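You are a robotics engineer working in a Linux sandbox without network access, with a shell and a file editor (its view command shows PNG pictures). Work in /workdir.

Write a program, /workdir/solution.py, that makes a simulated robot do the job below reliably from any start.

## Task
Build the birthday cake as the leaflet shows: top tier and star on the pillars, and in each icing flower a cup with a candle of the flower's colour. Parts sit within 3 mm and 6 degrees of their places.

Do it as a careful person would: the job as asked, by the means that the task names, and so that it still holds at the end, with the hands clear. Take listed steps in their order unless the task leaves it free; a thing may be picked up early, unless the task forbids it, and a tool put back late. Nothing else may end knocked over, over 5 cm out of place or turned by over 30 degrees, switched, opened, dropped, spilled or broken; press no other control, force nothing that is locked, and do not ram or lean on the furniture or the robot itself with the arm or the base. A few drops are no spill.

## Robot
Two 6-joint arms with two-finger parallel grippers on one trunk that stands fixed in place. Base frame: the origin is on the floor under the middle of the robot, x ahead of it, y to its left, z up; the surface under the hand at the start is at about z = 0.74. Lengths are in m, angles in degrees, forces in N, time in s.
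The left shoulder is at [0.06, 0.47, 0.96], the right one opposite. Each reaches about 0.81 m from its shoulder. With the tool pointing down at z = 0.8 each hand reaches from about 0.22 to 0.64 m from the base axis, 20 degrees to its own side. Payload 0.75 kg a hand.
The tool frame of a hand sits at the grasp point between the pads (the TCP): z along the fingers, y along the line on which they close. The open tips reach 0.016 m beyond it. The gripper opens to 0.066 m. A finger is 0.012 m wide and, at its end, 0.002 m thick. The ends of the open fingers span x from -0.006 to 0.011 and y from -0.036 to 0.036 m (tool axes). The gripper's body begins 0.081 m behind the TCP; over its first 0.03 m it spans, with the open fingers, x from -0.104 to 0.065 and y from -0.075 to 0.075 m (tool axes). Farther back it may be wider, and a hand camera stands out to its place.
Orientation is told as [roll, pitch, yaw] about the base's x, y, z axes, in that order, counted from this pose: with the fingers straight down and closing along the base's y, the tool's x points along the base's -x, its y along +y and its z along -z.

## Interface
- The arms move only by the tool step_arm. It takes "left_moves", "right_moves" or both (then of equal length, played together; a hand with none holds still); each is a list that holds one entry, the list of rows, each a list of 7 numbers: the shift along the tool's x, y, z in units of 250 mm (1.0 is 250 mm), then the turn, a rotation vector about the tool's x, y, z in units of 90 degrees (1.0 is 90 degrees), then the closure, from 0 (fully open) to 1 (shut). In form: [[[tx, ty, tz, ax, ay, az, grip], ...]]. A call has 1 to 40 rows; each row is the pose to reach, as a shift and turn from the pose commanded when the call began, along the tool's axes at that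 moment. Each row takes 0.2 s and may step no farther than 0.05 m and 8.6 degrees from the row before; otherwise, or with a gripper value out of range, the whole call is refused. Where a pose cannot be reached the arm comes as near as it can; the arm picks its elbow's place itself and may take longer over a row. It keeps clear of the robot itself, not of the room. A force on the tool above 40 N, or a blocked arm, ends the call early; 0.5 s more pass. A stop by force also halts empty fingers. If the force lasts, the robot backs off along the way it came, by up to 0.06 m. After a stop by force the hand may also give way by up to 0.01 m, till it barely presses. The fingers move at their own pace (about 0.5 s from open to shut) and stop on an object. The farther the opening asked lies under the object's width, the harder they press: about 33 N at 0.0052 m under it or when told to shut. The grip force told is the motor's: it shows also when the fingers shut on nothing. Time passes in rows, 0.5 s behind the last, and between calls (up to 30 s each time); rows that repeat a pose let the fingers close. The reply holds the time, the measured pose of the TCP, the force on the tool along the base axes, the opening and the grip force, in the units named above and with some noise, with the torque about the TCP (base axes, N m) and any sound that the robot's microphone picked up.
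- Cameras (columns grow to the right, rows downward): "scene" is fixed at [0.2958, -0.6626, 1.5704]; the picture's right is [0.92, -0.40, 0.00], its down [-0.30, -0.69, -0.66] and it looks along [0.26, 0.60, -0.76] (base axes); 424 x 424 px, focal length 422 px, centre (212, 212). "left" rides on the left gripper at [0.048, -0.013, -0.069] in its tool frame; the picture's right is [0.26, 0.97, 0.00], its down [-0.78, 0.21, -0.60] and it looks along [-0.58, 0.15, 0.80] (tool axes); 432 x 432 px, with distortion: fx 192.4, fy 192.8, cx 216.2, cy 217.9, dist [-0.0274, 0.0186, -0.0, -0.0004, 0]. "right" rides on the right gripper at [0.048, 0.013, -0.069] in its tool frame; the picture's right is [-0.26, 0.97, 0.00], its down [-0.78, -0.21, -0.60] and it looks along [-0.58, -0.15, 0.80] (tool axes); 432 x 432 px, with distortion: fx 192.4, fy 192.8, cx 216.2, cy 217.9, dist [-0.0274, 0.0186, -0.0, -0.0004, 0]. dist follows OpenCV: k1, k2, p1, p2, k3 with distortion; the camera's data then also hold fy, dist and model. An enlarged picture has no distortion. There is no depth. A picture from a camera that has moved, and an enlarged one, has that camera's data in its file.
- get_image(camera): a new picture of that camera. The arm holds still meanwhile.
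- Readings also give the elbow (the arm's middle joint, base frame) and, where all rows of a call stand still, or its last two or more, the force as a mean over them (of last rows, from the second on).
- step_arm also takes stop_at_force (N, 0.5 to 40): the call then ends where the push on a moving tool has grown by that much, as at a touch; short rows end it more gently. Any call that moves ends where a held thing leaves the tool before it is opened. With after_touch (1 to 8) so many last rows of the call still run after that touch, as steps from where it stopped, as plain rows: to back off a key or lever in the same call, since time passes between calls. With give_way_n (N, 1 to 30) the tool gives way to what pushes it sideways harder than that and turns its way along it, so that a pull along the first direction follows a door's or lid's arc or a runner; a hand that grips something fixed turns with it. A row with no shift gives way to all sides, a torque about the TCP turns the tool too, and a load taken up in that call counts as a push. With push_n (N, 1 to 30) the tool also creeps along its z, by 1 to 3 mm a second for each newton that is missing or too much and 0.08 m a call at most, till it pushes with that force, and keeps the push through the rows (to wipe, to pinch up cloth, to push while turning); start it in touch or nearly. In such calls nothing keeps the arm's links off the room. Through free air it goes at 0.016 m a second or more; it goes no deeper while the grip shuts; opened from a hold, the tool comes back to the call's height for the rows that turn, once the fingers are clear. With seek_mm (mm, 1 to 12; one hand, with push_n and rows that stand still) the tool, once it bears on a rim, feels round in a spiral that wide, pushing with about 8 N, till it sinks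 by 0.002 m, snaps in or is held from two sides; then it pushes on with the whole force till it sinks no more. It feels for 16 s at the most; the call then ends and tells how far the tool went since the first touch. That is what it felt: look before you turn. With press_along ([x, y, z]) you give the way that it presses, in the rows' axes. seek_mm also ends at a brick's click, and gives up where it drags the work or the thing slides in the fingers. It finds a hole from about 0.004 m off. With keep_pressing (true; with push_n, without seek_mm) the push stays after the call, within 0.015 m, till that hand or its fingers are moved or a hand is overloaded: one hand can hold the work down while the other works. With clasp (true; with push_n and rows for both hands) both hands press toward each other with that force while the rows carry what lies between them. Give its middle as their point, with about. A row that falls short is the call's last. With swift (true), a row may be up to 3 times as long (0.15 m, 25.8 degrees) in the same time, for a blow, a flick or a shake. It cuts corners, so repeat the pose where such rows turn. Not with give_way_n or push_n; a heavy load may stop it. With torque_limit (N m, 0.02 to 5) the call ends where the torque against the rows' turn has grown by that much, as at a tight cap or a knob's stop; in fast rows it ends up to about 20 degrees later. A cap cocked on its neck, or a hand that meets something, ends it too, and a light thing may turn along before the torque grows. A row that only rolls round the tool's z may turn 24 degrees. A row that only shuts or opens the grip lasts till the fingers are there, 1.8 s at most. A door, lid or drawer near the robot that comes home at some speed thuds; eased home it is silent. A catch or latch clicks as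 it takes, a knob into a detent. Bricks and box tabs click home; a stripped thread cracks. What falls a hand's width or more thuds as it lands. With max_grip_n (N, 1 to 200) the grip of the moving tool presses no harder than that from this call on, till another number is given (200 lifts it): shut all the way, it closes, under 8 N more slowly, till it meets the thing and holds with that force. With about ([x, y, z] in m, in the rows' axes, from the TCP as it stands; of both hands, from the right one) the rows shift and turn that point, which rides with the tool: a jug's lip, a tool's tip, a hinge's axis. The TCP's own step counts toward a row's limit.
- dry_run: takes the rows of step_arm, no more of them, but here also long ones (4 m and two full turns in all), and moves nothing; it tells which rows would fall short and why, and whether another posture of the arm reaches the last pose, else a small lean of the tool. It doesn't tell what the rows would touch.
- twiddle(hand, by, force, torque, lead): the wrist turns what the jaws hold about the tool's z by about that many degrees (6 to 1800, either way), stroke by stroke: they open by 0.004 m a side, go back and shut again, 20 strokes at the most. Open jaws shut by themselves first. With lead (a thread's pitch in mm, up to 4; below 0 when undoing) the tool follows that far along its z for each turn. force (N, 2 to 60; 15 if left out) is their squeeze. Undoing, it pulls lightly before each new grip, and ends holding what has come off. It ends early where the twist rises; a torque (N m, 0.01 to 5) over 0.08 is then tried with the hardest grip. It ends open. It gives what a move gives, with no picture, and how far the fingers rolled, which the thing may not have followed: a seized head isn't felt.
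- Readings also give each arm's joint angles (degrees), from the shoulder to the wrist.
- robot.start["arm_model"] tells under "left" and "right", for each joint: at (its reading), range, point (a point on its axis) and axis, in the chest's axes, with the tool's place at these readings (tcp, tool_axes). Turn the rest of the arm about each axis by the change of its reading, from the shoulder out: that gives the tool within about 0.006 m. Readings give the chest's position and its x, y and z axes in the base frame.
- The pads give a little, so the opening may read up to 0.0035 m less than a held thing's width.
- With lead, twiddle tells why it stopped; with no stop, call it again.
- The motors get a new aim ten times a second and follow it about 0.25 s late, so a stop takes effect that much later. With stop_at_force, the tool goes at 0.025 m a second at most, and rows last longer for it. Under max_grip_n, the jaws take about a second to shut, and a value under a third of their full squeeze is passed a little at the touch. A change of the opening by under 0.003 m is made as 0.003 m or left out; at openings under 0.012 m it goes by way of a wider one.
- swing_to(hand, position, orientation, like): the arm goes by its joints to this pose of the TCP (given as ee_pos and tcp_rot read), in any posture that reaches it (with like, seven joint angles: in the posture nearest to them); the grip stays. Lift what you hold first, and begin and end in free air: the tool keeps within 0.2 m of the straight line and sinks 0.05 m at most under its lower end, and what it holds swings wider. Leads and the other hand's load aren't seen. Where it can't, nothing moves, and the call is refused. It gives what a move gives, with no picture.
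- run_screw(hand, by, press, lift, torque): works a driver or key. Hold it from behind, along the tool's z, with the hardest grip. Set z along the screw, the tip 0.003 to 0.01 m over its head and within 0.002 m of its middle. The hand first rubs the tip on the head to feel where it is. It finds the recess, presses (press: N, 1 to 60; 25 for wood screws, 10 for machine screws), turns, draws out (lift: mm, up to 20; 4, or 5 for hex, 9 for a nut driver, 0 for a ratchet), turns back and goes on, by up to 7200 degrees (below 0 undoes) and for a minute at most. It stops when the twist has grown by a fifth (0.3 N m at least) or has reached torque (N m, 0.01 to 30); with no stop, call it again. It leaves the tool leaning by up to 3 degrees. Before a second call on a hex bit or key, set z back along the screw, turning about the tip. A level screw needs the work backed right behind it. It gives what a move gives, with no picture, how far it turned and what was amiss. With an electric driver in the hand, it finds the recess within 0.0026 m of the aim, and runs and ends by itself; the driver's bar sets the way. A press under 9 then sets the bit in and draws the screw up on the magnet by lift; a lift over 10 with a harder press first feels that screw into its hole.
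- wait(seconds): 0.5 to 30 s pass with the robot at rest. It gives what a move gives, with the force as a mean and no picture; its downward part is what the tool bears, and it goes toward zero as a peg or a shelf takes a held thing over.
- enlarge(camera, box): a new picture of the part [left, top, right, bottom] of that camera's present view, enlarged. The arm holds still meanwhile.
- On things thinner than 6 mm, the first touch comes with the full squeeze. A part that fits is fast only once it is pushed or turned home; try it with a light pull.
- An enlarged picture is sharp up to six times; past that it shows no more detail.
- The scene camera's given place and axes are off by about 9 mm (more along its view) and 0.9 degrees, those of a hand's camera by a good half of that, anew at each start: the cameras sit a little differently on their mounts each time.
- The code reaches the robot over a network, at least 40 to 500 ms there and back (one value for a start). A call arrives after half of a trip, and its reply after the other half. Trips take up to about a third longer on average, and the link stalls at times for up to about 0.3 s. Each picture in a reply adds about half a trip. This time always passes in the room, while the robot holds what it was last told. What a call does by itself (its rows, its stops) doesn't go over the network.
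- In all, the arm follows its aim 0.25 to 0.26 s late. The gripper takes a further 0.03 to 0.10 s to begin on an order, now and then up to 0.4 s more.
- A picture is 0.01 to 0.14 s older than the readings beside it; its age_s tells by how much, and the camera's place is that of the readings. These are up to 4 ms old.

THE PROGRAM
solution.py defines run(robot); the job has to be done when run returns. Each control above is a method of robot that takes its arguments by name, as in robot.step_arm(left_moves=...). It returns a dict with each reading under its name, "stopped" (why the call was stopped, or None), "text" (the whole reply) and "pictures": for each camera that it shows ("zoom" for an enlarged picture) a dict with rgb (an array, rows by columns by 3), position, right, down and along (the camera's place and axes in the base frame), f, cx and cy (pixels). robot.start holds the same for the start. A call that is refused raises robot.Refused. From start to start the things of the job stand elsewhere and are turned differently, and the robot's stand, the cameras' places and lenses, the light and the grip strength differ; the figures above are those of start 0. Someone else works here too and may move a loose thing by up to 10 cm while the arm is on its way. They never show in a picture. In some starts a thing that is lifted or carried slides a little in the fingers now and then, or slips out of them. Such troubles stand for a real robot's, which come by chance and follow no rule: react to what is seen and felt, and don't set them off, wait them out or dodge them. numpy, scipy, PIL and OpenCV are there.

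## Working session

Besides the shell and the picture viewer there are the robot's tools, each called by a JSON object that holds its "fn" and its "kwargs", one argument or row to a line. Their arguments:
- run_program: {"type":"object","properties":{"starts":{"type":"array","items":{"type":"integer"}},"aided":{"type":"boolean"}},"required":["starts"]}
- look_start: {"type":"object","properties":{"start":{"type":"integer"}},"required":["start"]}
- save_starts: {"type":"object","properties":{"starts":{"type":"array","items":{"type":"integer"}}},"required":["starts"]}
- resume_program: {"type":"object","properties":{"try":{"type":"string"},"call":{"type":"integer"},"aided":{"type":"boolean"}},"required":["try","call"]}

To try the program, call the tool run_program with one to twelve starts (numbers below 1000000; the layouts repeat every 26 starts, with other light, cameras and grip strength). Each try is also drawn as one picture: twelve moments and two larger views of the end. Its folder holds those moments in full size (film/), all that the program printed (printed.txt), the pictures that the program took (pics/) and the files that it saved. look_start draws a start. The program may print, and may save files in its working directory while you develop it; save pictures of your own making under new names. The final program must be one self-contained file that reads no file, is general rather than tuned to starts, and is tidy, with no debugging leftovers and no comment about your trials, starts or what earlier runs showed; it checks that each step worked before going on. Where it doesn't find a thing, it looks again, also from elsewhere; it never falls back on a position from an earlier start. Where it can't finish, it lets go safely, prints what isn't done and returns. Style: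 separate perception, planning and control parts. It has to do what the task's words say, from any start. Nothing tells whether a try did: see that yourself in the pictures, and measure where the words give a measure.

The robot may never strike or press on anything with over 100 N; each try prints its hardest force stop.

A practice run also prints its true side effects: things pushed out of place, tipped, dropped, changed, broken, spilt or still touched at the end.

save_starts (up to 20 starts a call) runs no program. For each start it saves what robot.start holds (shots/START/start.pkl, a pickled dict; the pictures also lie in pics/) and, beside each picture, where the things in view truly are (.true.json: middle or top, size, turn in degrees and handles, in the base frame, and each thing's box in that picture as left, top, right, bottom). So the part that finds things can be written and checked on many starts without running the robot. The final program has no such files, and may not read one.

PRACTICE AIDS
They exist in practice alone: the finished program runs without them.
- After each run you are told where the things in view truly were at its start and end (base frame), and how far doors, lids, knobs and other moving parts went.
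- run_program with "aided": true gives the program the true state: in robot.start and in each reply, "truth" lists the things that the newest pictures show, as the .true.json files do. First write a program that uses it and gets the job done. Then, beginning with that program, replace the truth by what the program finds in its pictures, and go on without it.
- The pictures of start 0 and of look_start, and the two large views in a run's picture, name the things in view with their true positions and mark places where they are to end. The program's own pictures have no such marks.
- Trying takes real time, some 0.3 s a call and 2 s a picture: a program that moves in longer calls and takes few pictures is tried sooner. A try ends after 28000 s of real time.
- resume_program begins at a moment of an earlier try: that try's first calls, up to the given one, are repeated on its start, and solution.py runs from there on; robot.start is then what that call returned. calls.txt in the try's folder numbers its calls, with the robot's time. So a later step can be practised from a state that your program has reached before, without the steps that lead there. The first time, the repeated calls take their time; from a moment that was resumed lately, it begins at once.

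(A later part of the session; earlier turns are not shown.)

```bash
cd /workdir; ls -la . src dev; wc -l src/*.py; cat src/a_geometry.py src/b_models.py
```

```text
.:
total 124
drwxr-xr-x  8 agent agent  4096 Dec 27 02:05 .
drwxr-xr-x 22 root  root   4096 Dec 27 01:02 ..
drwxr-xr-x  4 agent agent  4096 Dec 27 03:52 dev
-rw-r--r--  1 agent agent   777 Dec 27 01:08 mont.py
drwxr-xr-x  2 agent agent  4096 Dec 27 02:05 pics
drwxr-xr-x 38 agent agent  4096 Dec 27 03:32 runs
drwxr-xr-x 28 agent agent  4096 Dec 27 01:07 shots
-rw-r--r--  1 agent agent 86281 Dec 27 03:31 solution.py
drwxr-xr-x  2 agent agent  4096 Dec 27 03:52 src
drwxr-xr-x  3 agent agent  4096 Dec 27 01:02 start0

dev:
total 22060
drwxr-xr-x 4 agent agent     4096 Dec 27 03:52 .
drwxr-xr-x 8 agent agent     4096 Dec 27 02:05 ..
-rwxr-xr-x 1 agent agent      149 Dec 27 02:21 build.sh
-rw-r--r-- 1 agent agent 22118528 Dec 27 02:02 caketop.npy
-rw-r--r-- 1 agent agent     2025 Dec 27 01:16 cal1.py
-rw-r--r-- 1 agent agent     2238 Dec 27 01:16 cal2.py
-rw-r--r-- 1 agent agent     2458 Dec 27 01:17 cal3.py
-rw-r--r-- 1 agent agent     2824 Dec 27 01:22 cal4.py
-rw-r--r-- 1 agent agent      550 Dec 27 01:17 common.py
-rw-r--r-- 1 agent agent      934 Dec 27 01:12 e1.py
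-rw-r--r-- 1 agent agent     2077 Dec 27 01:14 e2.py
-rw-r--r-- 1 agent agent     2054 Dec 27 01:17 e3.py
-rw-r--r-- 1 agent agent     1314 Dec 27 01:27 e4.py
-rw-r--r-- 1 agent agent      570 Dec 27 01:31 e5.py
-rw-r--r-- 1 agent agent      853 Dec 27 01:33 e6.py
-rw-r--r-- 1 agent agent      775 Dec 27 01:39 e7.py
-rw-r--r-- 1 agent agent     2466 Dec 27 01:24 feas.py
-rw-r--r-- 1 agent agent     2145 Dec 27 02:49 fr.py
-rw-r--r-- 1 agent agent     1643 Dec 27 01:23 gripview.py
-rw-r--r-- 1 agent agent     4622 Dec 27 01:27 kin.py
-rw-r--r-- 1 agent agent     1906 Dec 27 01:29 lg.py
-rw-r--r-- 1 agent agent     4216 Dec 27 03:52 lib.py
-rw-r--r-- 1 agent agent   175737 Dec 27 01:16 obs5.pkl
-rw-r--r-- 1 agent agent     3707 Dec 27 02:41 old_h_job.py
-rw-r--r-- 1 agent agent     4058 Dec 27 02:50 old_i_handling.py
-rw-r--r-- 1 agent agent     1807 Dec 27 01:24 partview.py
-rw-r--r-- 1 agent agent     2828 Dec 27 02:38 prof.py
-rw-r--r-- 1 agent agent     4304 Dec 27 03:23 shim.py
-rw-r--r-- 1 agent agent      859 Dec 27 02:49 show.py
-rw-r--r-- 1 agent agent    51205 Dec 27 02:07 sight6.pkl
-rw-r--r-- 1 agent agent     1608 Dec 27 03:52 sim.py
drwxr-xr-x 2 agent agent     4096 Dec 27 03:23 src_v1
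-rw-r--r-- 1 agent agent      697 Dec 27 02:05 t1.py
-rw-r--r-- 1 agent agent      876 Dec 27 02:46 t10.py
-rw-r--r-- 1 agent agent     1047 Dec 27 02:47 t11.py
-rw-r--r-- 1 agent agent     1197 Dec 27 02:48 t12.py
-rw-r--r-- 1 agent agent      471 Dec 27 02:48 t13.py
-rw-r--r-- 1 agent agent      751 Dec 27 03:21 t14.py
-rw-r--r-- 1 agent agent      332 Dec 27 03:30 t15.py
-rw-r--r-- 1 agent agent     1257 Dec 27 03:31 t16.py
-rw-r--r-- 1 agent agent      391 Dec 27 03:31 t17.py
-rw-r--r-- 1 agent agent      332 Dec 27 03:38 t18.py
-rw-r--r-- 1 agent agent     1131 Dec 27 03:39 t19.py
-rw-r--r-- 1 agent agent     2580 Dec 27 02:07 t2.py
-rw-r--r-- 1 agent agent      939 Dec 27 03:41 t20.py
-rw-r--r-- 1 agent agent     1057 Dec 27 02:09 t3.py
-rw-r--r-- 1 agent agent      921 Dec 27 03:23 t4.py
-rw-r--r-- 1 agent agent      275 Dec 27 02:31 t5.py
-rw-r--r-- 1 agent agent      469 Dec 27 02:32 t6.py
-rw-r--r-- 1 agent agent      435 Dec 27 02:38 t7.py
-rw-r--r-- 1 agent agent     1463 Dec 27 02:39 t8.py
-rw-r--r-- 1 agent agent     1090 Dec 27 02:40 t9.py
-rw-r--r-- 1 agent agent      392 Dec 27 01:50 truth.py
drwxr-xr-x 2 agent agent     4096 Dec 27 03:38 worlds
-rw-r--r-- 1 agent agent      628 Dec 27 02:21 x1.py
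-rw-r--r-- 1 agent agent     1854 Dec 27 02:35 x2.py
-rw-r--r-- 1 agent agent      932 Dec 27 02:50 x3.py
-rw-r--r-- 1 agent agent      355 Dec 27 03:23 x4.py

src:
total 116
drwxr-xr-x 2 agent agent  4096 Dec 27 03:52 .
drwxr-xr-x 8 agent agent  4096 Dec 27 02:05 ..
-rw-r--r-- 1 agent agent  8250 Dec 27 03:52 a_geometry.py
-rw-r--r-- 1 agent agent 18805 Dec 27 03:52 b_models.py
-rw-r--r-- 1 agent agent 11201 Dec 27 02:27 c_fitting.py
-rw-r--r-- 1 agent agent 14935 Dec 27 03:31 d_finding.py
-rw-r--r-- 1 agent agent  8102 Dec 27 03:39 f_planning.py
-rw-r--r-- 1 agent agent 15867 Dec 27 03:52 g_moves.py
-rw-r--r-- 1 agent agent 11486 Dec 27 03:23 h_control.py
-rw-r--r-- 1 agent agent  8029 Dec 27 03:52 i_scout.py
-rw-r--r-- 1 agent agent   183 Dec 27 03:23 k_job.py
  200 src/a_geometry.py
  388 src/b_models.py
  210 src/c_fitting.py
  281 src/d_finding.py
  158 src/f_planning.py
  294 src/g_moves.py
  228 src/h_control.py
  162 src/i_scout.py
    7 src/k_job.py
 1928 total
"""Builds the birthday cake of the leaflet with two arms and their hand cameras.

Sections: geometry, models of the things, perception, planning, control, the job.
Lengths are in metres and angles in radians; a pose is a 4 x 4 matrix.
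"""
import functools
import itertools

import cv2
import numpy as np
from scipy.optimize import least_squares
from scipy.spatial.transform import Rotation

MM = 1e-3
DEG = np.pi / 180
X, Y, Z = np.eye(3)
HANDS = ("left", "right")


class Trouble(Exception):
    """A step did not work; the caller may try it another way."""


# ======================================================================================
# Geometry
# ======================================================================================

def make_pose(rotation=np.eye(3), position=(0.0, 0.0, 0.0)):
    rotation, position = np.asarray(rotation), np.asarray(position)
    pose = np.zeros(np.broadcast_shapes(rotation.shape[:-2], position.shape[:-1]) + (4, 4))
    pose[..., :3, :3], pose[..., :3, 3], pose[..., 3, 3] = rotation, position, 1.0
    return pose


def shift(offset):
    return make_pose(position=offset)


def turn(axis, angle):
    """The pose turned by an angle (or by each of many) about a unit axis."""
    angle = np.asarray(angle, float)[..., None, None]
    cross = np.cross(np.eye(3), axis)
    return make_pose(np.eye(3) + np.sin(angle) * cross + (1 - np.cos(angle)) * (cross @ cross))


def twist(six):
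    """The pose given by a shift and a rotation vector."""
    return make_pose(Rotation.from_rotvec(six[..., 3:]).as_matrix(), six[..., :3])


def inverse(pose):
    back = np.swapaxes(pose[..., :3, :3], -1, -2)
    return make_pose(back, -(back @ pose[..., :3, 3:])[..., 0])


def apply(pose, points):
    """Points of a pose's frame in the outer frame; many poses give one set each."""
    points = np.asarray(points, float)
    if points.ndim == 1:
        return pose[..., :3, :3] @ points + pose[..., :3, 3]
    return points @ np.swapaxes(pose[..., :3, :3], -1, -2) + pose[..., None, :3, 3]


def difference(pose, base):
    """Shift and rotation vector, in the outer axes, that lead from base to pose."""
    spin = pose[..., :3, :3] @ np.swapaxes(base[..., :3, :3], -1, -2)
    return np.concatenate([pose[..., :3, 3] - base[..., :3, 3],
                           Rotation.from_matrix(spin).as_rotvec()], -1)


def nudged(pose, six, pivot=None):
    """The pose shifted, and turned about a pivot (its origin if none), in the outer axes."""
    pivot = pose[:3, 3] if pivot is None else pivot
    return shift(pivot) @ twist(np.asarray(six, float)) @ shift(-pivot) @ pose


def planar(x, y, z, yaw):
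    return shift(np.stack(np.broadcast_arrays(x, y, z), -1)) @ turn(Z, yaw)


def yaw_of(pose):
    return np.arctan2(pose[..., 1, 0], pose[..., 0, 0])


def bearing(vector):
    return np.arctan2(vector[..., 1], vector[..., 0])


def wrap(angle, period=2 * np.pi):
    return (angle + period / 2) % period - period / 2


def length(vector):
    return np.linalg.norm(vector, axis=-1)


def unit(vector):
    return vector / np.maximum(length(vector), 1e-12)[..., None]


def lean_of(pose):
    """Angle between a pose's z axis and the vertical."""
    return np.arccos(np.clip(pose[..., 2, 2], -1, 1))


def combinations(*ranges):
    """Every combination of the given values, as one flat array for each."""
    return [a.ravel() for a in np.meshgrid(*ranges, indexing="ij")]


TOOL_DOWN = make_pose(np.diag([-1.0, 1.0, -1.0]))


def tool_attitude(heading, tilt, spin=0.0):
    """The tool pointing down, tilted towards a heading, then spun about its own axis."""
    return turn(Z, heading) @ turn(Y, -np.asarray(tilt)) @ TOOL_DOWN @ turn(Z, spin)


class Kinematics:
    """One arm: its nominal chain, and the errors by which the true arm differs from it."""

    UPPER_ARM = np.array([0.05955, 0.0, 0.3])
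    FOREARM, WRIST_TO_TCP = 0.3, 0.1998
    LOW = np.array([-170, -95, 20, -150, 12, -170]) * DEG
    HIGH = np.array([170, 69, 170, 150, 122, 170]) * DEG
    # Expected size of the errors: joint offsets, pose of the arm's base, pose of the camera.
    SPREAD = np.r_[[2 * DEG] * 6, [3 * MM] * 3, [0.4 * DEG] * 3, [3.5 * MM] * 3, [0.5 * DEG] * 3]

    def __init__(self, hand):
        side = 1 if hand == "left" else -1
        self.signs = np.array([-side, 1, 1, -side, 1, -side])
        self.shoulder = np.array([0.06, 0.47 * side, 0.96])
        axes = [[0.2555 * side, -0.7756, -0.5773], [0.9668, 0.2048 * side, 0.1527 * side],
                [0.0, -0.5971, 0.8021]]
        self.mount = make_pose(Rotation.from_matrix(axes).as_matrix(),
                               [0.0478, -0.0127 * side, -0.0694])
        self.errors = np.zeros(18)

    def links(self, q):
        """Nominal elbow point, wrist point and tool pose at joint readings q."""
        q = np.moveaxis(np.asarray(q), -1, 0)
        elbow = shift(self.shoulder) @ turn(Z, q[0]) @ turn(Y, q[1]) @ shift(self.UPPER_ARM)
        wrist = elbow @ turn(Y, q[2]) @ shift(self.FOREARM * Z)
        tool = wrist @ turn(Z, q[3]) @ turn(Y, q[4]) @ turn(Z, q[5]) @ shift(self.WRIST_TO_TCP * Z)
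        return elbow[..., :3, 3], wrist[..., :3, 3], tool

    def nominal(self, q):
        return self.links(q)[2]

    def nominal_joints(self, tool):
        """Joint readings for nominal tool poses; NaN beyond the arm's length."""
        wrist = apply(tool, -self.WRIST_TO_TCP * Z) - self.shoulder
        upper, offset = length(self.UPPER_ARM), np.arctan2(self.UPPER_ARM[0], self.UPPER_ARM[2])
        cosine = (length(wrist) ** 2 - upper ** 2 - self.FOREARM ** 2) / (2 * upper * self.FOREARM)
        bend = np.arccos(np.where(np.abs(cosine) <= 1, cosine, np.nan))
        pitch = (np.arctan2(length(wrist[..., :2]), wrist[..., 2])
                 - np.arctan2(self.FOREARM * np.sin(bend), upper + self.FOREARM * np.cos(bend)))
        rest = turn(Y, -pitch - bend) @ turn(Z, -bearing(wrist)) @ tool
        return np.stack([bearing(wrist), pitch - offset, bend + offset, bearing(rest[..., :3, 2]),
                         lean_of(rest), np.arctan2(rest[..., 2, 1], -rest[..., 2, 0])], -1)

    def base(self):
        return shift(self.shoulder) @ twist(self.errors[6:12]) @ shift(-self.shoulder)

    def tool(self, q):
        """True tool pose at joint readings q."""
        return self.base() @ self.nominal(q + self.errors[:6])

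    def eye(self):
        """True pose of the camera in the tool frame."""
        return self.mount @ twist(self.errors[12:])

    def joints(self, tool):
        """Joint readings that give true tool poses; NaN outside the working ranges."""
        q = self.nominal_joints(inverse(self.base()) @ tool) - self.errors[:6]
        return np.where(self.allows(q)[..., None], q, np.nan)

    def allows(self, q):
        housing_at_forearm = (q[..., 4] > 98 * DEG) & (np.abs(q[..., 5]) > 105 * DEG)
        return ((q >= self.LOW) & (q <= self.HIGH)).all(-1) & ~housing_at_forearm

    def friction(self, q):
        """Lower and upper edge of the band in which each joint rests beside its aim."""
        elbow, wrist, tool = self.links(q)
        outward, forearm = apply(turn(Z, q[..., 0]), X), unit(wrist - elbow)
        weight = ((7.4 * (elbow - self.shoulder) + 12.3 * (wrist - self.shoulder)) * outward).sum(-1)
        per_weight = np.multiply.outer(weight, [0, 1, 0, 0, 0, 0])
        roll = np.multiply.outer(np.cross(forearm, tool[..., :3, 2])[..., 2], [0, 0, 0, -0.4, 0, 0])
        middle = np.array([0, 0.17, 0.28, 0, 0.03, 0]) + 0.17 * per_weight + roll
        half = np.array([0.13, 0.25, 0.45, 0.17, 0.25, 0.2]) + 0.12 * per_weight
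        return np.stack([middle - half, middle + half]) * DEG

    def read(self, angles, tool):
        """Joints from a reading: the told angles, sharpened by the told pose of the tool."""
        q = np.radians(np.array(angles)[[0, 1, 3, 4, 5, 6]]) * self.signs
        around = self.nominal(q + np.vstack([np.zeros(6), np.eye(6) * 1e-5]))
        scale = np.repeat([1 / 0.08e-3, 1 / 0.6e-3], 3)
        system = np.vstack([(difference(around[1:], around[0]) / 1e-5 * scale).T, np.eye(6) / 0.6e-3])
        wanted = np.r_[difference(tool, around[0]) * scale, np.zeros(6)]
        return q + np.linalg.lstsq(system, wanted, rcond=None)[0]


# ======================================================================================
# Models of the things (dimensions are written in millimetres)
# ======================================================================================

TABLE_Z, BOARD_TOP, CAKE_TOP = 0.74, 0.76, 0.822
FOIL_RADIUS, FOIL_TOP = 0.105, 0.752
FLOWER_COLOURS = ("pink", "blue", "yellow") * 2
FLOWERS = apply(turn(Z, np.arange(6) * 60 * DEG), 66 * MM * X)
PILLAR_HOLES = np.array([[26, 26, 0], [-26, 26, 0], [-26, -26, 0], [26, -26, 0]]) * MM


class Section:
    """Signed distance to a plane polygon, from a table."""

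    def __init__(self, polygon):
        self.cell = max(0.1 * MM, np.ptp(polygon, axis=0).max() / 700)
        self.low, self.high = polygon.min(0) - 15 * MM, polygon.max(0) + 15 * MM
        mask = np.zeros(((self.high - self.low) / self.cell).astype(int)[::-1] + 2, np.uint8)
        cv2.fillPoly(mask, [np.rint((polygon - self.low) / self.cell).astype(np.int32)], 1)
        outside, inside = (cv2.distanceTransform(m, cv2.DIST_L2, 5) for m in (1 - mask, mask))
        self.table = (outside - np.maximum(inside - 1, 0)) * self.cell

    def __call__(self, a, b):
        a_in, b_in = np.clip(a, self.low[0], self.high[0]), np.clip(b, self.low[1], self.high[1])
        cells = [((v - low) / self.cell + 0.5).astype(int) for v, low in zip((a_in, b_in), self.low)]
        return self.table[cells[1], cells[0]] + np.hypot(a - a_in, b - b_in)


def sampled(curve, spacing):
    """Evenly spaced points of a polyline, with its direction at each."""
    run = np.r_[0, np.cumsum(length(np.diff(curve, axis=0)))]
    count = max(1, int(round(run[-1] / spacing)))
    at = (np.arange(count) + 0.5) * run[-1] / count
    piece = np.searchsorted(run, at) - 1
    along = unit(curve[piece + 1] - curve[piece])
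    return curve[piece] + along * (at - run[piece])[:, None], along


def circle(radius, centre=(0.0, 0.0, 0.0)):
    return apply(turn(Z, np.linspace(0, 2 * np.pi, 73)), radius * X) + centre


def rosette(lobes, distance, radius, phase=0.0):
    """Closed outline of a ring of overlapping discs."""
    angle = np.linspace(0, 2 * np.pi, lobes * 12 + 1)
    off = wrap(angle, 2 * np.pi / lobes)
< truncated lines 347-380 >
...float) * MM, low * MM, high * MM
        self.section, self.inward = Section(polygon), inverse(frame)
        ring = np.c_[np.vstack([polygon, polygon[:1]]), np.zeros(len(polygon) + 1)]
        faces = [apply(frame, ring + z * Z) for z in (self.low, self.high)]
        self.curves = faces + ([np.array(p) for p in zip(*faces)][1:] if len(polygon) < 12 else [])
        self.corners = np.vstack(faces)

    def distance(self, points):
        p = apply(self.inward, points)
        across = self.section(p[..., 0], p[..., 1])
        along = np.maximum(self.low - p[..., 2], p[..., 2] - self.high)
        return (np.hypot(np.maximum(across, 0), np.maximum(along, 0))
                + np.minimum(np.maximum(across, along), 0))

    def outlines(self, eye):
        return []


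class Shape:
    """Solids that make up a thing, and the curves that show on it as edges in a picture."""

    def __init__(self, solids, spacing, marks=(), marks_only=False):
        self.solids, self.spacing, self.marks_only = solids, spacing * MM, marks_only
        curves = list(marks) + [c for s in solids for c in s.curves if not marks_only]
        self.fixed_edges = [sampled(c, self.spacing) for c in curves]
        self.corners = np.vstack([s.corners for s in solids])
        self.centre = (self.corners.min(0) + self.corners.max(0)) / 2
        self.radius = length(self.corners - self.centre).max()

    def distance(self, points):
        return np.min([s.distance(points) for s in self.solids], axis=0)

    def edges(self, eye):
        """Points on the edges and their directions, for an eye given in the shape's frame."""
        lines = [] if self.marks_only else [l for s in self.solids for l in s.outlines(eye)]
        edges = self.fixed_edges + [sampled(l, self.spacing / 1.5) for l in lines]
        return np.vstack([e[0] for e in edges]), np.vstack([e[1] for e in edges])


UPRIGHT = turn(X, np.pi / 2)    # a prism's polygon in the xz plane

# A part's origin is the point of its axis that comes to lie on the surface that bears it.
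CAKE = Shape(
    [Lathe([(0, -82, 0), (105, -82, 0), (105, -70, 0), (92, -70, 0), (92, -35, 0), (87, -33, 0),
            (87, 4, 0), (81, 4, 0), (79, 0, 0), (0, 0, 0)])], 2.0,
    [rosette(6, 7.4 * MM, 5.5 * MM) + f for f in FLOWERS] + [circle(2.3 * MM, f) for f in FLOWERS]
    + [circle(4.2 * MM, h) for h in PILLAR_HOLES], marks_only=True)
PILLAR = Shape([Lathe([
    (0, -36, 0), (1.5, -36, 0), (3.8, -30, 0), (3.8, 0, 0), (10, 0, 1), (10, 3, 1), (7, 6, 1), (7, 44, 0),
    (9, 47, 0), (9, 50, 1), (3.5, 50, 1), (3.5, 54, 0), (2, 57, 1), (0, 57, 0)])], 1.5)
CUP = Shape([Lathe([
    (0, -15.6, 0), (0.7, -15.4, 1), (2, -12, 0), (2, 0, 0), (6, 0, 1), (7, 1, 0), (7, 12, 0), (8, 14.5, 0),
    (8, 15, 1), (5.8, 15, 1), (3.3, 12.5, 1), (3.3, 3, 0), (0, 3, 0)])], 1.0)
CANDLE = Shape([Lathe([
    (0, 0, 0), (3, 0, 1), (3, 56, 0), (1, 60, 1), (0.4, 60, 0), (0.4, 65, 0), (0, 65, 0)])], 1.2)
PLATE = Shape(
    [Prism(rosette(16, 34.5, 14.5)[:-1, :2], 0, 3.5),
     Lathe([(0, 3.5, 0), (6, 3.5, 1), (6, 24.5, 0), (3.5, 28.5, 1), (0, 28.5, 0)])], 2.0,
    [circle(4.5 * MM, h + 3.5 * MM * Z) for h in PILLAR_HOLES])
TIER = Shape([Lathe([
    (0, 0, 0), (29, 0, 0), (29.3, 2.2, 1), (29.3, 12, 1), (29, 12, 0), (29, 46, 1), (28.3, 46, 0), (28.6, 47.2, 0),
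    (28, 48.5, 0), (26.3, 49.2, 0), (24.6, 48.5, 0), (24, 47.2, 0), (24.3, 46, 0), (2.3, 46, 1), (2.3, 30, 0),
    (0, 30, 0)])], 2.0)
STAR = Shape(
    [Prism([(r * np.sin(k * np.pi / 5), 27 + r * np.cos(k * np.pi / 5))
            for k, r in enumerate([19.7, 8.6] * 5)], -2.5, 2.5, UPRIGHT),
     Lathe([(0, -15, 0), (1, -15, 0), (2, -11, 0), (2, 19, 0), (0, 19, 0)])], 1.2)
BOARD = Shape([Prism([(-110, -140), (110, -140), (110, 140), (-110, 140)], -20, 0)], 5.0)
LEAFLET = Shape([Prism([(-96.5, 0), (96.5, 0), (0, 265)], -210, 210, UPRIGHT)], 8.0)


class Finger:
    """A tapered finger in the tool frame, with its pad in the plane y = 0 and its back at +y."""

    HEIGHTS = np.array([-71, -45, -30, -20, 0, 16]) * MM
    X_LOW = np.array([-23, -27, -20, -15.5, -6.5, 0]) * MM
    X_HIGH = np.array([23, 29, 21, 18.5, 12.5, 8.5]) * MM
    THICKNESS = np.array([32, 28, 22, 17.5, 8, 2]) * MM
    curves = ()

    def __init__(self):
        heights = np.r_[16:-9:-3, -13:-72:-5] * MM
        self.corners = np.array([
            [x, y, z] for z, low, high, thickness in zip(heights, *self.limits(heights))
            for x in np.linspace(low, high, 4 if z > -0.02 else 7) for y in (0, thickness)])

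    def limits(self, z):
        return [np.interp(z, self.HEIGHTS, v) for v in (self.X_LOW, self.X_HIGH, self.THICKNESS)]

    def distance(self, points):
        x, y, z = np.moveaxis(points, -1, 0)
        low, high, thickness = self.limits(z)
        return np.max([low - x, x - high, -y, y - thickness,
                       z - self.HEIGHTS[-1], self.HEIGHTS[0] - z], axis=0)


class Box:
    curves = ()

    def __init__(self, *spans):
        self.low, self.high = np.array(spans, float).T * MM
        rulers = [np.linspace(a, b, min(12, int((b - a) / 0.016) + 2)) for a, b in zip(self.low, self.high)]
        points = np.stack(combinations(*rulers), -1)
        self.corners = points[self.distance(points) > -1e-6]

    def distance(self, points):
        beyond = np.maximum(self.low - points, points - self.high)
        return length(np.maximum(beyond, 0)) + np.minimum(beyond.max(-1), 0)


FINGER = Shape([Finger()], 1.0)
PALM = Shape([Box((-23, 23), (-76, 76), (-97, -71)), Box((23, 66), (-26, 26), (-93, -66)),
              Box((-40, 13), (-62, 62), (-132, -97)), Box((-105, -50), (-32, 32), (-137, -95)),
              Box((-38, 38), (-38, 38), (-230, -132))], 1.0)
LINK = Shape([Box((-45, 45), (-45, 45), (-30, 330))], 1.0)
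STAND = Shape([Box((-300, 170), (-640, 640), (780, 838))], 1.0)
SHOULDERS = Shape([Box((-10, 130), span, (838, 1000)) for span in ((400, 540), (-540, -400))], 1.0)
TABLE = Shape([Box((100, 1500), (-1200, 1200), (440, 740))], 1.0)
LOW_THINGS = Shape([Box((170, 1200), (-800, 800), (700, 860))], 1.0)    # room for all but the leaflet
BACKDROP = Shape([Box((130, 730), (-800, 800), (700, 1030))], 1.0)      # for that, behind the cake
MIRROR = np.diag([1.0, -1.0, 1.0, 1.0])


class Thing:
    """Something in the room: a shape at a pose."""

    def __init__(self, name, shape, pose):
        self.name, self.shape, self.pose = name, shape, pose

    @property
    def centre(self):
        return apply(self.pose, self.shape.centre)


def clearance(things, points, limit=0.03):
    """Distance from each point to the nearest of the things, up to a limit; negative inside."""
    flat = points.reshape(-1, 3)
    nearest = np.full(len(flat), limit)
    low, high = flat.min(0, initial=np.inf) - limit, flat.max(0, initial=-np.inf) + limit
    for thing in things:
        centre, radius = thing.centre, thing.shape.radius
        if (centre + radius < low).any() or (centre - radius > high).any():
            continue
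        near = np.flatnonzero(np.abs(flat[:, 2] - centre[2]) < radius + limit)
        near = near[np.abs(flat[near, 1] - centre[1]) < radius + limit]
        near = near[np.abs(flat[near, 0] - centre[0]) < radius + limit]
        if len(near):
            local = apply(np.linalg.inv(thing.pose), flat[near])
            nearest[near] = np.minimum(nearest[near], thing.shape.distance(local))
    return nearest.reshape(points.shape[:-1])


def resting(height, lean=0):
    """A part's pose over the point of a surface on which it rests."""
    return shift(height * MM * Z) @ turn(Y, lean * DEG)


FULL_OPENING = 0.066
PAD_X = 4 * MM    # the middle of the pads, beside the TCP
PADS = np.array([PAD_X, 0, 10 * MM])
SIDES = np.arange(0, 360, 10) * DEG


def finger_poses(tool, opening):
    return [tool @ side @ shift(Y * opening / 2) for side in (np.eye(4), MIRROR)]


class Grip:
    """A way to hold a part: tool poses in its frame, and the widths shut on it and open round it."""

    def __init__(self, shape, poses, width, opening, cost=0.0, sides=SIDES):
        self.shape, self.poses, self.cost, self.sides = shape, poses, cost, sides
        self.width, self.opening = width * MM, opening * MM

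    def grasps(self):
        """The poses at which the pads close on the part (rows), from each of its sides (columns)."""
        fits = np.ones(len(self.poses), bool)
        for fingers in finger_poses(self.poses, self.width + 0.9 * MM):
            fits &= self.shape.distance(apply(fingers, FINGER.corners)).min(-1) > 0
            fits &= FINGER.distance(apply(np.linalg.inv(fingers), self.shape.corners)).min(-1) > 0
        return turn(Z, self.sides) @ self.poses[fits, None]


def across(*holds):
    """Tool poses that close across a part's axis; a hold is a height on it and a reach along the fingers."""
    attitudes = tool_attitude(0.0, np.arange(-180, 180, 5) * DEG)
    return np.concatenate([shift(height * MM * Z) @ attitudes @ shift(-PAD_X * X - reach * MM * Z)
                           for height, reach in holds])


def endwise(height, off_axis):
    """Tool poses that close along a part's axis, at a height and some way off the axis."""
    swing, spin = combinations(np.arange(-60, 61, 15) * DEG, [np.pi / 2, -np.pi / 2])
    return (shift(MM * (height * Z + off_axis * X)) @ tool_attitude(np.pi + swing, np.pi / 2, spin)
            @ shift(-PAD_X * X - 13 * MM * Z))


class Kind:
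    """A sort of part: its shape and look, how it is held, and how it rests."""

    def __init__(self, shape, depth, look, in_hole, stances, grips, other_grips=(), symmetry=0, squeeze=200):
        self.shape, self.look, self.squeeze = shape, look, squeeze    # look: a colour, and points of it
        self.depth = depth * MM                                       # how far it is in when it sits
        self.rise = self.depth + 0.02                                 # how high the hand comes and goes
        self.middle = shape.corners[:, 2].max() / 2 * Z               # of what shows when it sits
        self.in_hole, self.stances = in_hole, stances                 # in a board's hole; on a surface
        self.grips = [Grip(shape, *grip) for grip in grips]
        self.other_grips = [Grip(shape, *grip) for grip in other_grips]    # only to lay it elsewhere
        self.symmetry = symmetry                                      # equal turns; 0 for a round part


def on_axis(*heights):
    return np.outer(heights, Z) * MM


KINDS = {
    "pillar": Kind(
        PILLAR, 36, ("white speck", on_axis(3, 25, 47, 50)), resting(19), [resting(10, 91)],
        [(across((22, 9), (30, 9)), 14, 26)], [(across((-14, 12)), 7.6, 16, 0.5)]),
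    "cup": Kind(
        CUP, 15, ("white speck", on_axis(3, 8, 13)), resting(0), [resting(7, 86), resting(15, 180)],
        [(across((8, 12), (9, 13.5)), 16, 24)],
        [(across((-8, 12), (-8, 13.5)), 4, 12, 0.4), (endwise(7.5, 5.5), 15, 23, 0.5),
         (endwise(7.5, 7.5), 15, 23, 1.0), (endwise(7.5, 9), 15, 23, 2.0)]),
    "plate": Kind(
        PLATE, 7, ("white", circle(43 * MM, 4 * MM * Z)[:-1:6]), None, [resting(0)],
        [(across((16, 9)), 12, 20)], symmetry=4),
    "tier": Kind(
        TIER, 25, ("mint", circle(20 * MM, 46 * MM * Z)[:-1:9]), None, [resting(0), resting(29.3, 90)],
        [(across((30, 4)), 58, 66)], squeeze=4),
    "star": Kind(
        STAR, 15, ("gold speck", on_axis(22, 27, 33)), resting(-2), [shift(2.5 * MM * Z) @ UPRIGHT],
        [(across((27, 8)), 5, 13, 0.0, SIDES[::18]),
         (turn(Z, np.pi / 2) @ across((33, 10), (33, 14.5)), 37.5, 46, 0.6, SIDES[::18])], symmetry=2),
    "candle": Kind(
        CANDLE, 12, ("{} speck", on_axis(22, 29, 36, 44, 53)), resting(-17), [resting(3, 90)],
        [(across((38, 9), (46, 9)), 6, 14), (across((46, 14)), 6, 14, 0.4)]),
}


class Part(Thing):
    def __init__(self, name, pose, colour=None):
        super().__init__(name, KINDS[name].shape, pose)
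        self.kind, self.colour = KINDS[name], colour
        self.failures = []    # tool poses at which it could not be taken


class Place:
    """Where a part belongs, in the cake's frame, and the place of the part that takes it up."""

    def __init__(self, name, position, colour=None, support=None):
        self.name, self.kind, self.colour, self.support = name, KINDS[name], colour, support
        self.local, self.part = shift(position), None

    def __str__(self):
        return f"{self.colour} {self.name}" if self.colour else self.name


class World:
    """What is known of the table: the cake with its places, the fixtures and the loose parts."""

    def __init__(self):
        self.cake, self.cake_home = Thing("cake", CAKE, None), None
        self.table = Thing("table", TABLE, np.eye(4))
        self.fixtures = [Thing("stand", STAND, np.eye(4)), Thing("shoulders", SHOULDERS, np.eye(4))]
        self.loose = []
        self.unseen = [Thing("low things", LOW_THINGS, np.eye(4))]    # room that may hold unknown things
        cups = [Place("cup", flower) for flower in FLOWERS]
        plate = Place("plate", 50 * MM * Z)
        tier = Place("tier", 53.5 * MM * Z, support=plate)
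        candles = [Place("candle", flower + 3 * MM * Z, colour, cup)
                   for flower, colour, cup in zip(FLOWERS, FLOWER_COLOURS, cups)]
        self.steps = [    # the leaflet's steps, in its order
            [Place("pillar", hole) for hole in PILLAR_HOLES], cups, [plate], [tier],
            [Place("star", 99.5 * MM * Z, support=tier)], candles[0::3], candles[1::3], candles[2::3]]
        self.places = [place for step in self.steps for place in step]

    def move_cake(self, pose):
        for part in self.seated():
            part.pose = pose @ inverse(self.cake.pose) @ part.pose
        self.cake.pose = pose

    def around(self, without=(), cake=None):
        """Everything that may be in the way, with the cake and its parts at another pose if given."""
        change = np.eye(4) if cake is None else cake @ inverse(self.cake.pose)
        moved = [self.cake] + self.seated() if cake is not None else []
        return [Thing(thing.name, thing.shape, change @ thing.pose) if thing in moved else thing
                for thing in [self.table] + self.things() if thing not in without]

    def seated(self):
        return [place.part for place in self.places if place.part]

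    def named(self, *names):
        return [thing for thing in self.things() if thing.name in names]

    def parts_for(self, place):
        return [part for part in self.loose if (part.name, part.colour) == (place.name, place.colour)]

    def missing(self, place):
        """How many of the parts that belong in places like this one are not known."""
        alike = [p for p in self.places if (p.name, p.colour) == (place.name, place.colour)]
        return sum(p.part is None for p in alike) - len(self.parts_for(place))

    def things(self):
        cake = [] if self.cake.pose is None else [self.cake]
        return self.fixtures + cake + self.seated() + self.loose
```

```bash
cd /workdir; sed -n 36,85p src/b_models.py; cat src/c_fitting.py
```

```text
    piece = np.searchsorted(run, at) - 1
    along = unit(curve[piece + 1] - curve[piece])
    return curve[piece] + along * (at - run[piece])[:, None], along


def circle(radius, centre=(0.0, 0.0, 0.0)):
    return apply(turn(Z, np.linspace(0, 2 * np.pi, 73)), radius * X) + centre


def rosette(lobes, distance, radius, phase=0.0):
    """Closed outline of a ring of overlapping discs."""
    angle = np.linspace(0, 2 * np.pi, lobes * 12 + 1)
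    off = wrap(angle, 2 * np.pi / lobes)
    reach = distance * np.cos(off) + np.sqrt(radius ** 2 - (distance * np.sin(off)) ** 2)
    return apply(turn(Z, angle + phase), X) * reach[:, None]


class Lathe:
    """A solid of revolution about z. Profile rows: radius, height, and 1 where an edge shows."""

    def __init__(self, profile):
        self.profile = np.array(profile, float)[:, :2] * MM
        self.curves = [circle(r, z * Z) for (r, z), row in zip(self.profile, profile) if row[2]]
        self.section = Section(np.vstack([self.profile, self.profile[::-1] * [-1, 1]]))
        self.corners = np.vstack([circle(r, z * Z)[::3] for r, z in self.profile])

    def distance(self, points):
        return self.section(np.hypot(points[..., 0], points[..., 1]), points[..., 2])

    def outlines(self, eye):
        """The lines along which the curved faces turn away from an eye."""
        lines = []
        for (r0, z0), (r1, z1) in zip(self.profile, self.profile[1:]):
            if z1 - z0 > 1.5 * MM:
                cosine = (r0 + (r1 - r0) * (eye[2] - z0) / (z1 - z0)) / (length(eye[:2]) + 1e-9)
                if abs(cosine) < 0.9:
                    for angle in bearing(eye) + np.arccos(cosine) * np.array([-1, 1]):
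                        out = np.array([np.cos(angle), np.sin(angle), 0])
                        lines.append(np.array([r0 * out + z0 * Z, r1 * out + z1 * Z]))
        return lines


class Prism:
    """A polygon in the xy plane of a frame, drawn out along its z from low to high."""

    def __init__(self, polygon, low, high, frame=np.eye(4)):
        polygon, self.low, self.high = np.array(polygon, float) * MM, low * MM, high * MM
        self.section, self.inward = Section(polygon), inverse(frame)
        ring = np.c_[np.vstack([polygon, polygon[:1]]), np.zeros(len(polygon) + 1)]
        faces = [apply(frame, ring + z * Z) for z in (self.low, self.high)]


# ======================================================================================
# Perception: pictures, and fitting models to their edges
# ======================================================================================

class View:
    """A picture, freed of distortion, with the true pose of its camera."""

    def __init__(self, picture, pose, station=None, occluders=()):
        self.pose, self.station, self.occluders = pose, station, list(occluders)
        self.lens = np.array([[picture["f"], 0, picture["cx"] - 0.5],
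                              [0, picture.get("fy", picture["f"]), picture["cy"] - 0.5], [0, 0, 1]])
        self.focal, self.rgb = picture["f"], np.ascontiguousarray(picture["rgb"])
        if picture.get("dist") is not None:
            self.rgb = cv2.undistort(self.rgb, self.lens, np.asarray(picture["dist"], float))
        self.size = np.array(self.rgb.shape[1::-1])
        self.smooth = cv2.GaussianBlur(self.rgb.astype(np.float32), (0, 0), 0.9)

    @property
    def eye(self):
        return self.pose[:3, 3]

    def project(self, points):
        local = (points - self.eye) @ self.pose[:3, :3]
        return local[..., :2] / np.maximum(local[..., 2:], 1e-3) * np.diag(self.lens)[:2] + self.lens[:2, 2]

    def slopes(self, points):
        """Change of the pixel of each point with its position (2 x 3 for each)."""
        local = (points - self.eye) @ self.pose[:3, :3]
        right, down, along = self.pose[:3, :3].T
        depth = np.maximum(local[:, 2:], 1e-3)
        rows = [right - along * local[:, :1] / depth, down - along * local[:, 1:2] / depth]
        return np.stack(rows, 1) * self.focal / depth[:, None]

    def scale(self, point):
        """Pixels to the metre at a point."""
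        return self.focal / max((point - self.eye) @ self.pose[:3, 2], 1e-2)

    def contains(self, pixels, margin=2):
        return ((pixels >= margin) & (pixels <= self.size - 1 - margin)).all(-1)

    def lookup(self, image, pixels):
        """Values of an image at pixels (rows x columns x 2); zero outside."""
        pixels = np.clip(pixels, -9, 9999).astype(np.float32)
        return cv2.remap(image, pixels[..., 0], pixels[..., 1], cv2.INTER_LINEAR)

    def covered_by(self, things):
        """Mask of the pixels within the outlines of things."""
        mask = np.zeros(self.rgb.shape[:2], np.uint8)
        for thing in things:
            points = apply(thing.pose, thing.shape.corners)
            points = points[(points - self.eye) @ self.pose[:3, 2] > 5 * MM]
            if len(points) > 2:
                cv2.fillConvexPoly(mask, cv2.convexHull(self.project(points).astype(np.int32)), 1)
        return cv2.dilate(mask, np.ones((7, 7), np.uint8)) > 0

    def edge_field(self):
        """Thin edges of the picture, each as its strength times (cos, sin) of twice its normal."""
        light = self.smooth.mean(2, keepdims=True) + 12
        gx, gy = (contrast(cv2.Sobel(self.smooth, cv2.CV_32F, dx, 1 - dx, scale=1 / 8), light)
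                  for dx in (1, 0))
        doubled = np.dstack([(gx * gx - gy * gy).sum(2), 2 * (gx * gy).sum(2)])
        steepness, normal = np.sqrt(length(doubled)), bearing(doubled) / 2
        step = np.dstack([np.cos(normal), np.sin(normal)])
        grid = np.dstack(np.meshgrid(*map(np.arange, self.size)))
        ahead, behind = (self.lookup(steepness, grid + s * step) for s in (1, -1))
        crest = (steepness >= ahead) & (steepness > behind)
        return (unit(doubled) * (crest * edge_strength(steepness))[..., None]).astype(np.float32)


def contrast(change, light):
    """A change of colour relative to the light there; hue counts more than brightness."""
    grey = change.mean(-1, keepdims=True)
    return (2.5 * change - 1.9 * grey) / light


def edge_strength(steepness):
    return steepness ** 2 / (steepness ** 2 + 0.03 ** 2)


RAY_STEPS = np.geomspace(0.7 * MM, 0.16, 44)


def visible_edges(thing, view, scenery):
    """Edge points of a thing that a view should show, with their pixels and normals there."""
    points, along = thing.shape.edges(apply(inverse(thing.pose), view.eye))
    points, along = apply(thing.pose, points), along @ thing.pose[:3, :3].T
    pixels = view.project(points)
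    keep = view.contains(pixels) & (points[:, 2] > TABLE_Z - 2 * MM)
    points, along, pixels = points[keep], along[keep], pixels[keep]
    steps = np.minimum(RAY_STEPS, 0.8 * length(view.eye - points)[:, None])
    rays = points[:, None] + unit(view.eye - points)[:, None] * steps[..., None]
    keep = clearance([thing], rays, 0.0).min(1) > -0.15 * MM
    others = [t for t in [*scenery, *view.occluders] if t is not thing]
    keep[keep] = clearance(others, rays[keep], 0.0).min(1) > -0.6 * MM
    points, along, pixels = points[keep], along[keep], pixels[keep]
    slopes = view.slopes(points)
    direction = (slopes @ along[..., None])[..., 0]
    weights = np.clip(length(direction) * length(view.eye - points) / view.focal, 0, 1)
    normals = unit(direction)[:, ::-1] * [1, -1]
    return points, pixels, normals, slopes, weights


def edges_across(view, pixels, normals, reach):
    """Offsets and strengths of the picture's edges along the normal through each pixel."""
    offsets = np.arange(-reach - 2, reach + 3)
    line = pixels[:, None] + normals[:, None] * offsets[:, None]
    side = 1.2 * (normals[:, ::-1] * [1, -1])[:, None]
    colours = sum(view.lookup(view.smooth, line + s * side) for s in (-1, 0, 1)) / 3
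    light = cv2.blur(colours.mean(2), (5, 1), borderType=cv2.BORDER_REPLICATE)[:, 1:-1] + 12
    change = length(contrast(colours[:, 2:] - colours[:, :-2], 2.0))
    before, here, after = change[:, :-2], change[:, 1:-1], change[:, 2:]
    crest = (here >= before) & (here > after) & view.contains(line[:, 2:-2], 4)
    fine = (after - before) / np.maximum(2 * (2 * here - before - after), 1e-6)
    return offsets[2:-2] + fine * crest, crest * edge_strength(here / light[:, 1:-1])


class Guess:
    """A thing whose pose is to be fitted, and how far it may plausibly lie from that pose."""

    def __init__(self, thing, position, angle, axes=np.eye(3), pivot=None):
        self.thing, self.expected = thing, thing.pose.copy()
        self.pivot = thing.shape.centre if pivot is None else apply(inverse(thing.pose), pivot)
        spread = np.r_[np.broadcast_to(position, 3) * MM, np.broadcast_to(angle, 3) * DEG]
        frame = np.kron(np.eye(2), axes)
        self.stiffness = frame @ np.diag(spread ** -2.0) @ frame.T
        self.score, self.seen, self.information = 0.0, 0, np.zeros((6, 6))

    def departure(self):
        at = shift(self.pivot)
        return difference(self.thing.pose @ at, self.expected @ at)


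def refine(guesses, views, scenery, tolerance=1.5 * MM, drift=0.05 * DEG):
    """Moves the guessed things until their edges lie on the edges of the pictures.

    The camera of each station may turn by about the drift. A guess then holds the share of
    its visible edge points that were met (score), their number (seen) and what they tell.
    """
    stations = list({view.station: None for view in views})
    first, size = 6 * len(guesses), 6 * len(guesses) + 3 * len(stations)
    given, turned = [view.pose for view in views], np.zeros((len(stations), 3))
    for width in tolerance * np.array([1.0, 0.6, 0.35, 0.15, 0.0]):
        blocks = []
        for (g, guess), view in itertools.product(enumerate(guesses), views):
            points, pixels, normals, slopes, weights = visible_edges(guess.thing, view, scenery)
            if len(points) < 5:
                continue
            scale = view.scale(points.mean(0))
            finest = max(0.7, 0.15 * MM * scale)
            spread = max(width * scale, finest)
            offsets, strengths = edges_across(view, pixels, normals, int(2.5 * spread) + 2)
            push = (normals[:, None] @ slopes)[:, 0]
            rows = np.zeros((len(points), size))
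            pivot = apply(guess.thing.pose, guess.pivot)
            rows[:, 6 * g:6 * g + 6] = np.c_[push, np.cross(points - pivot, push)]
            s = first + 3 * stations.index(view.station)
            rows[:, s:s + 3] = -np.cross(points - view.eye, push)
            blocks.append((g, rows, offsets, strengths, weights, spread, finest))
        prior = np.eye(size) / drift ** 2
        for g, guess in enumerate(guesses):
            prior[6 * g:6 * g + 6, 6 * g:6 * g + 6] = guess.stiffness
        away = np.concatenate([guess.departure() for guess in guesses] + [turned.ravel()])
        step = np.zeros(size)
        for _ in range(5):
            system, wanted, tally = np.zeros((size, size)), np.zeros(size), np.zeros((len(guesses), 2))
            for g, rows, offsets, strengths, weights, spread, finest in blocks:
                misses = offsets - (rows @ step)[:, None]
                pulls = strengths * np.exp(-0.5 * (misses / spread) ** 2)
                total = pulls.sum(1) + 1e-9
                trust = weights * total / (total + 0.15) / (2 * finest) ** 2
                system += rows.T @ (rows * trust[:, None])
                wanted += rows.T @ (trust * (pulls * offsets).sum(1) / total)
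                met = (strengths * (np.abs(misses) < 1.6 * finest)).max(1)
                tally[g] += weights @ np.minimum(met / 0.35, 1), weights.sum()
            step = np.linalg.solve(system + prior, wanted - prior @ away)
        turned += step[first:].reshape(-1, 3)
        for g, guess in enumerate(guesses):
            own = slice(6 * g, 6 * g + 6)
            guess.thing.pose = nudged(guess.thing.pose, step[own], apply(guess.thing.pose, guess.pivot))
            guess.score, guess.seen = tally[g, 0] / (tally[g, 1] + 5), tally[g, 1]
            guess.information = system[own, own]
        for view, pose in zip(views, given):
            view.pose = nudged(pose, np.r_[0, 0, 0, turned[stations.index(view.station)]])
    for view, pose in zip(views, given):
        view.pose = pose


def best_matches(shape, poses, offsets, views, scenery, blur, count=3):
    """The poses, each shifted by one of the offsets, whose edges best overlay the pictures."""
    fields = []
    for view in views:
        width = max(1.0, blur * view.scale(apply(poses[0], shape.centre)))
        fields.append(cv2.GaussianBlur(view.edge_field(), (0, 0), width) * width * 2.5)
    found = []
    for pose in poses:
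        votes, total = np.zeros(len(offsets)), 5.0
        for view, field in zip(views, fields):
            _, pixels, normals, slopes, weights = visible_edges(Thing("", shape, pose), view, scenery)
            some = slice(None, None, 1 + len(pixels) // 130)
            if len(pixels):
                moved = pixels[some, None] + np.swapaxes(slopes[some] @ offsets.T, 1, 2)
                angle = 2 * bearing(normals[some])
                facing = np.c_[np.cos(angle), np.sin(angle)]
                overlay = np.minimum((view.lookup(field, moved) * facing[:, None]).sum(2), 0.8)
                votes += weights[some] @ overlay * some.step
                total += weights.sum()
        found.append((votes.max() / total, shift(offsets[votes.argmax()]) @ pose))
    return [pose for _, pose in sorted(found, key=lambda f: -f[0])[:count]]
```

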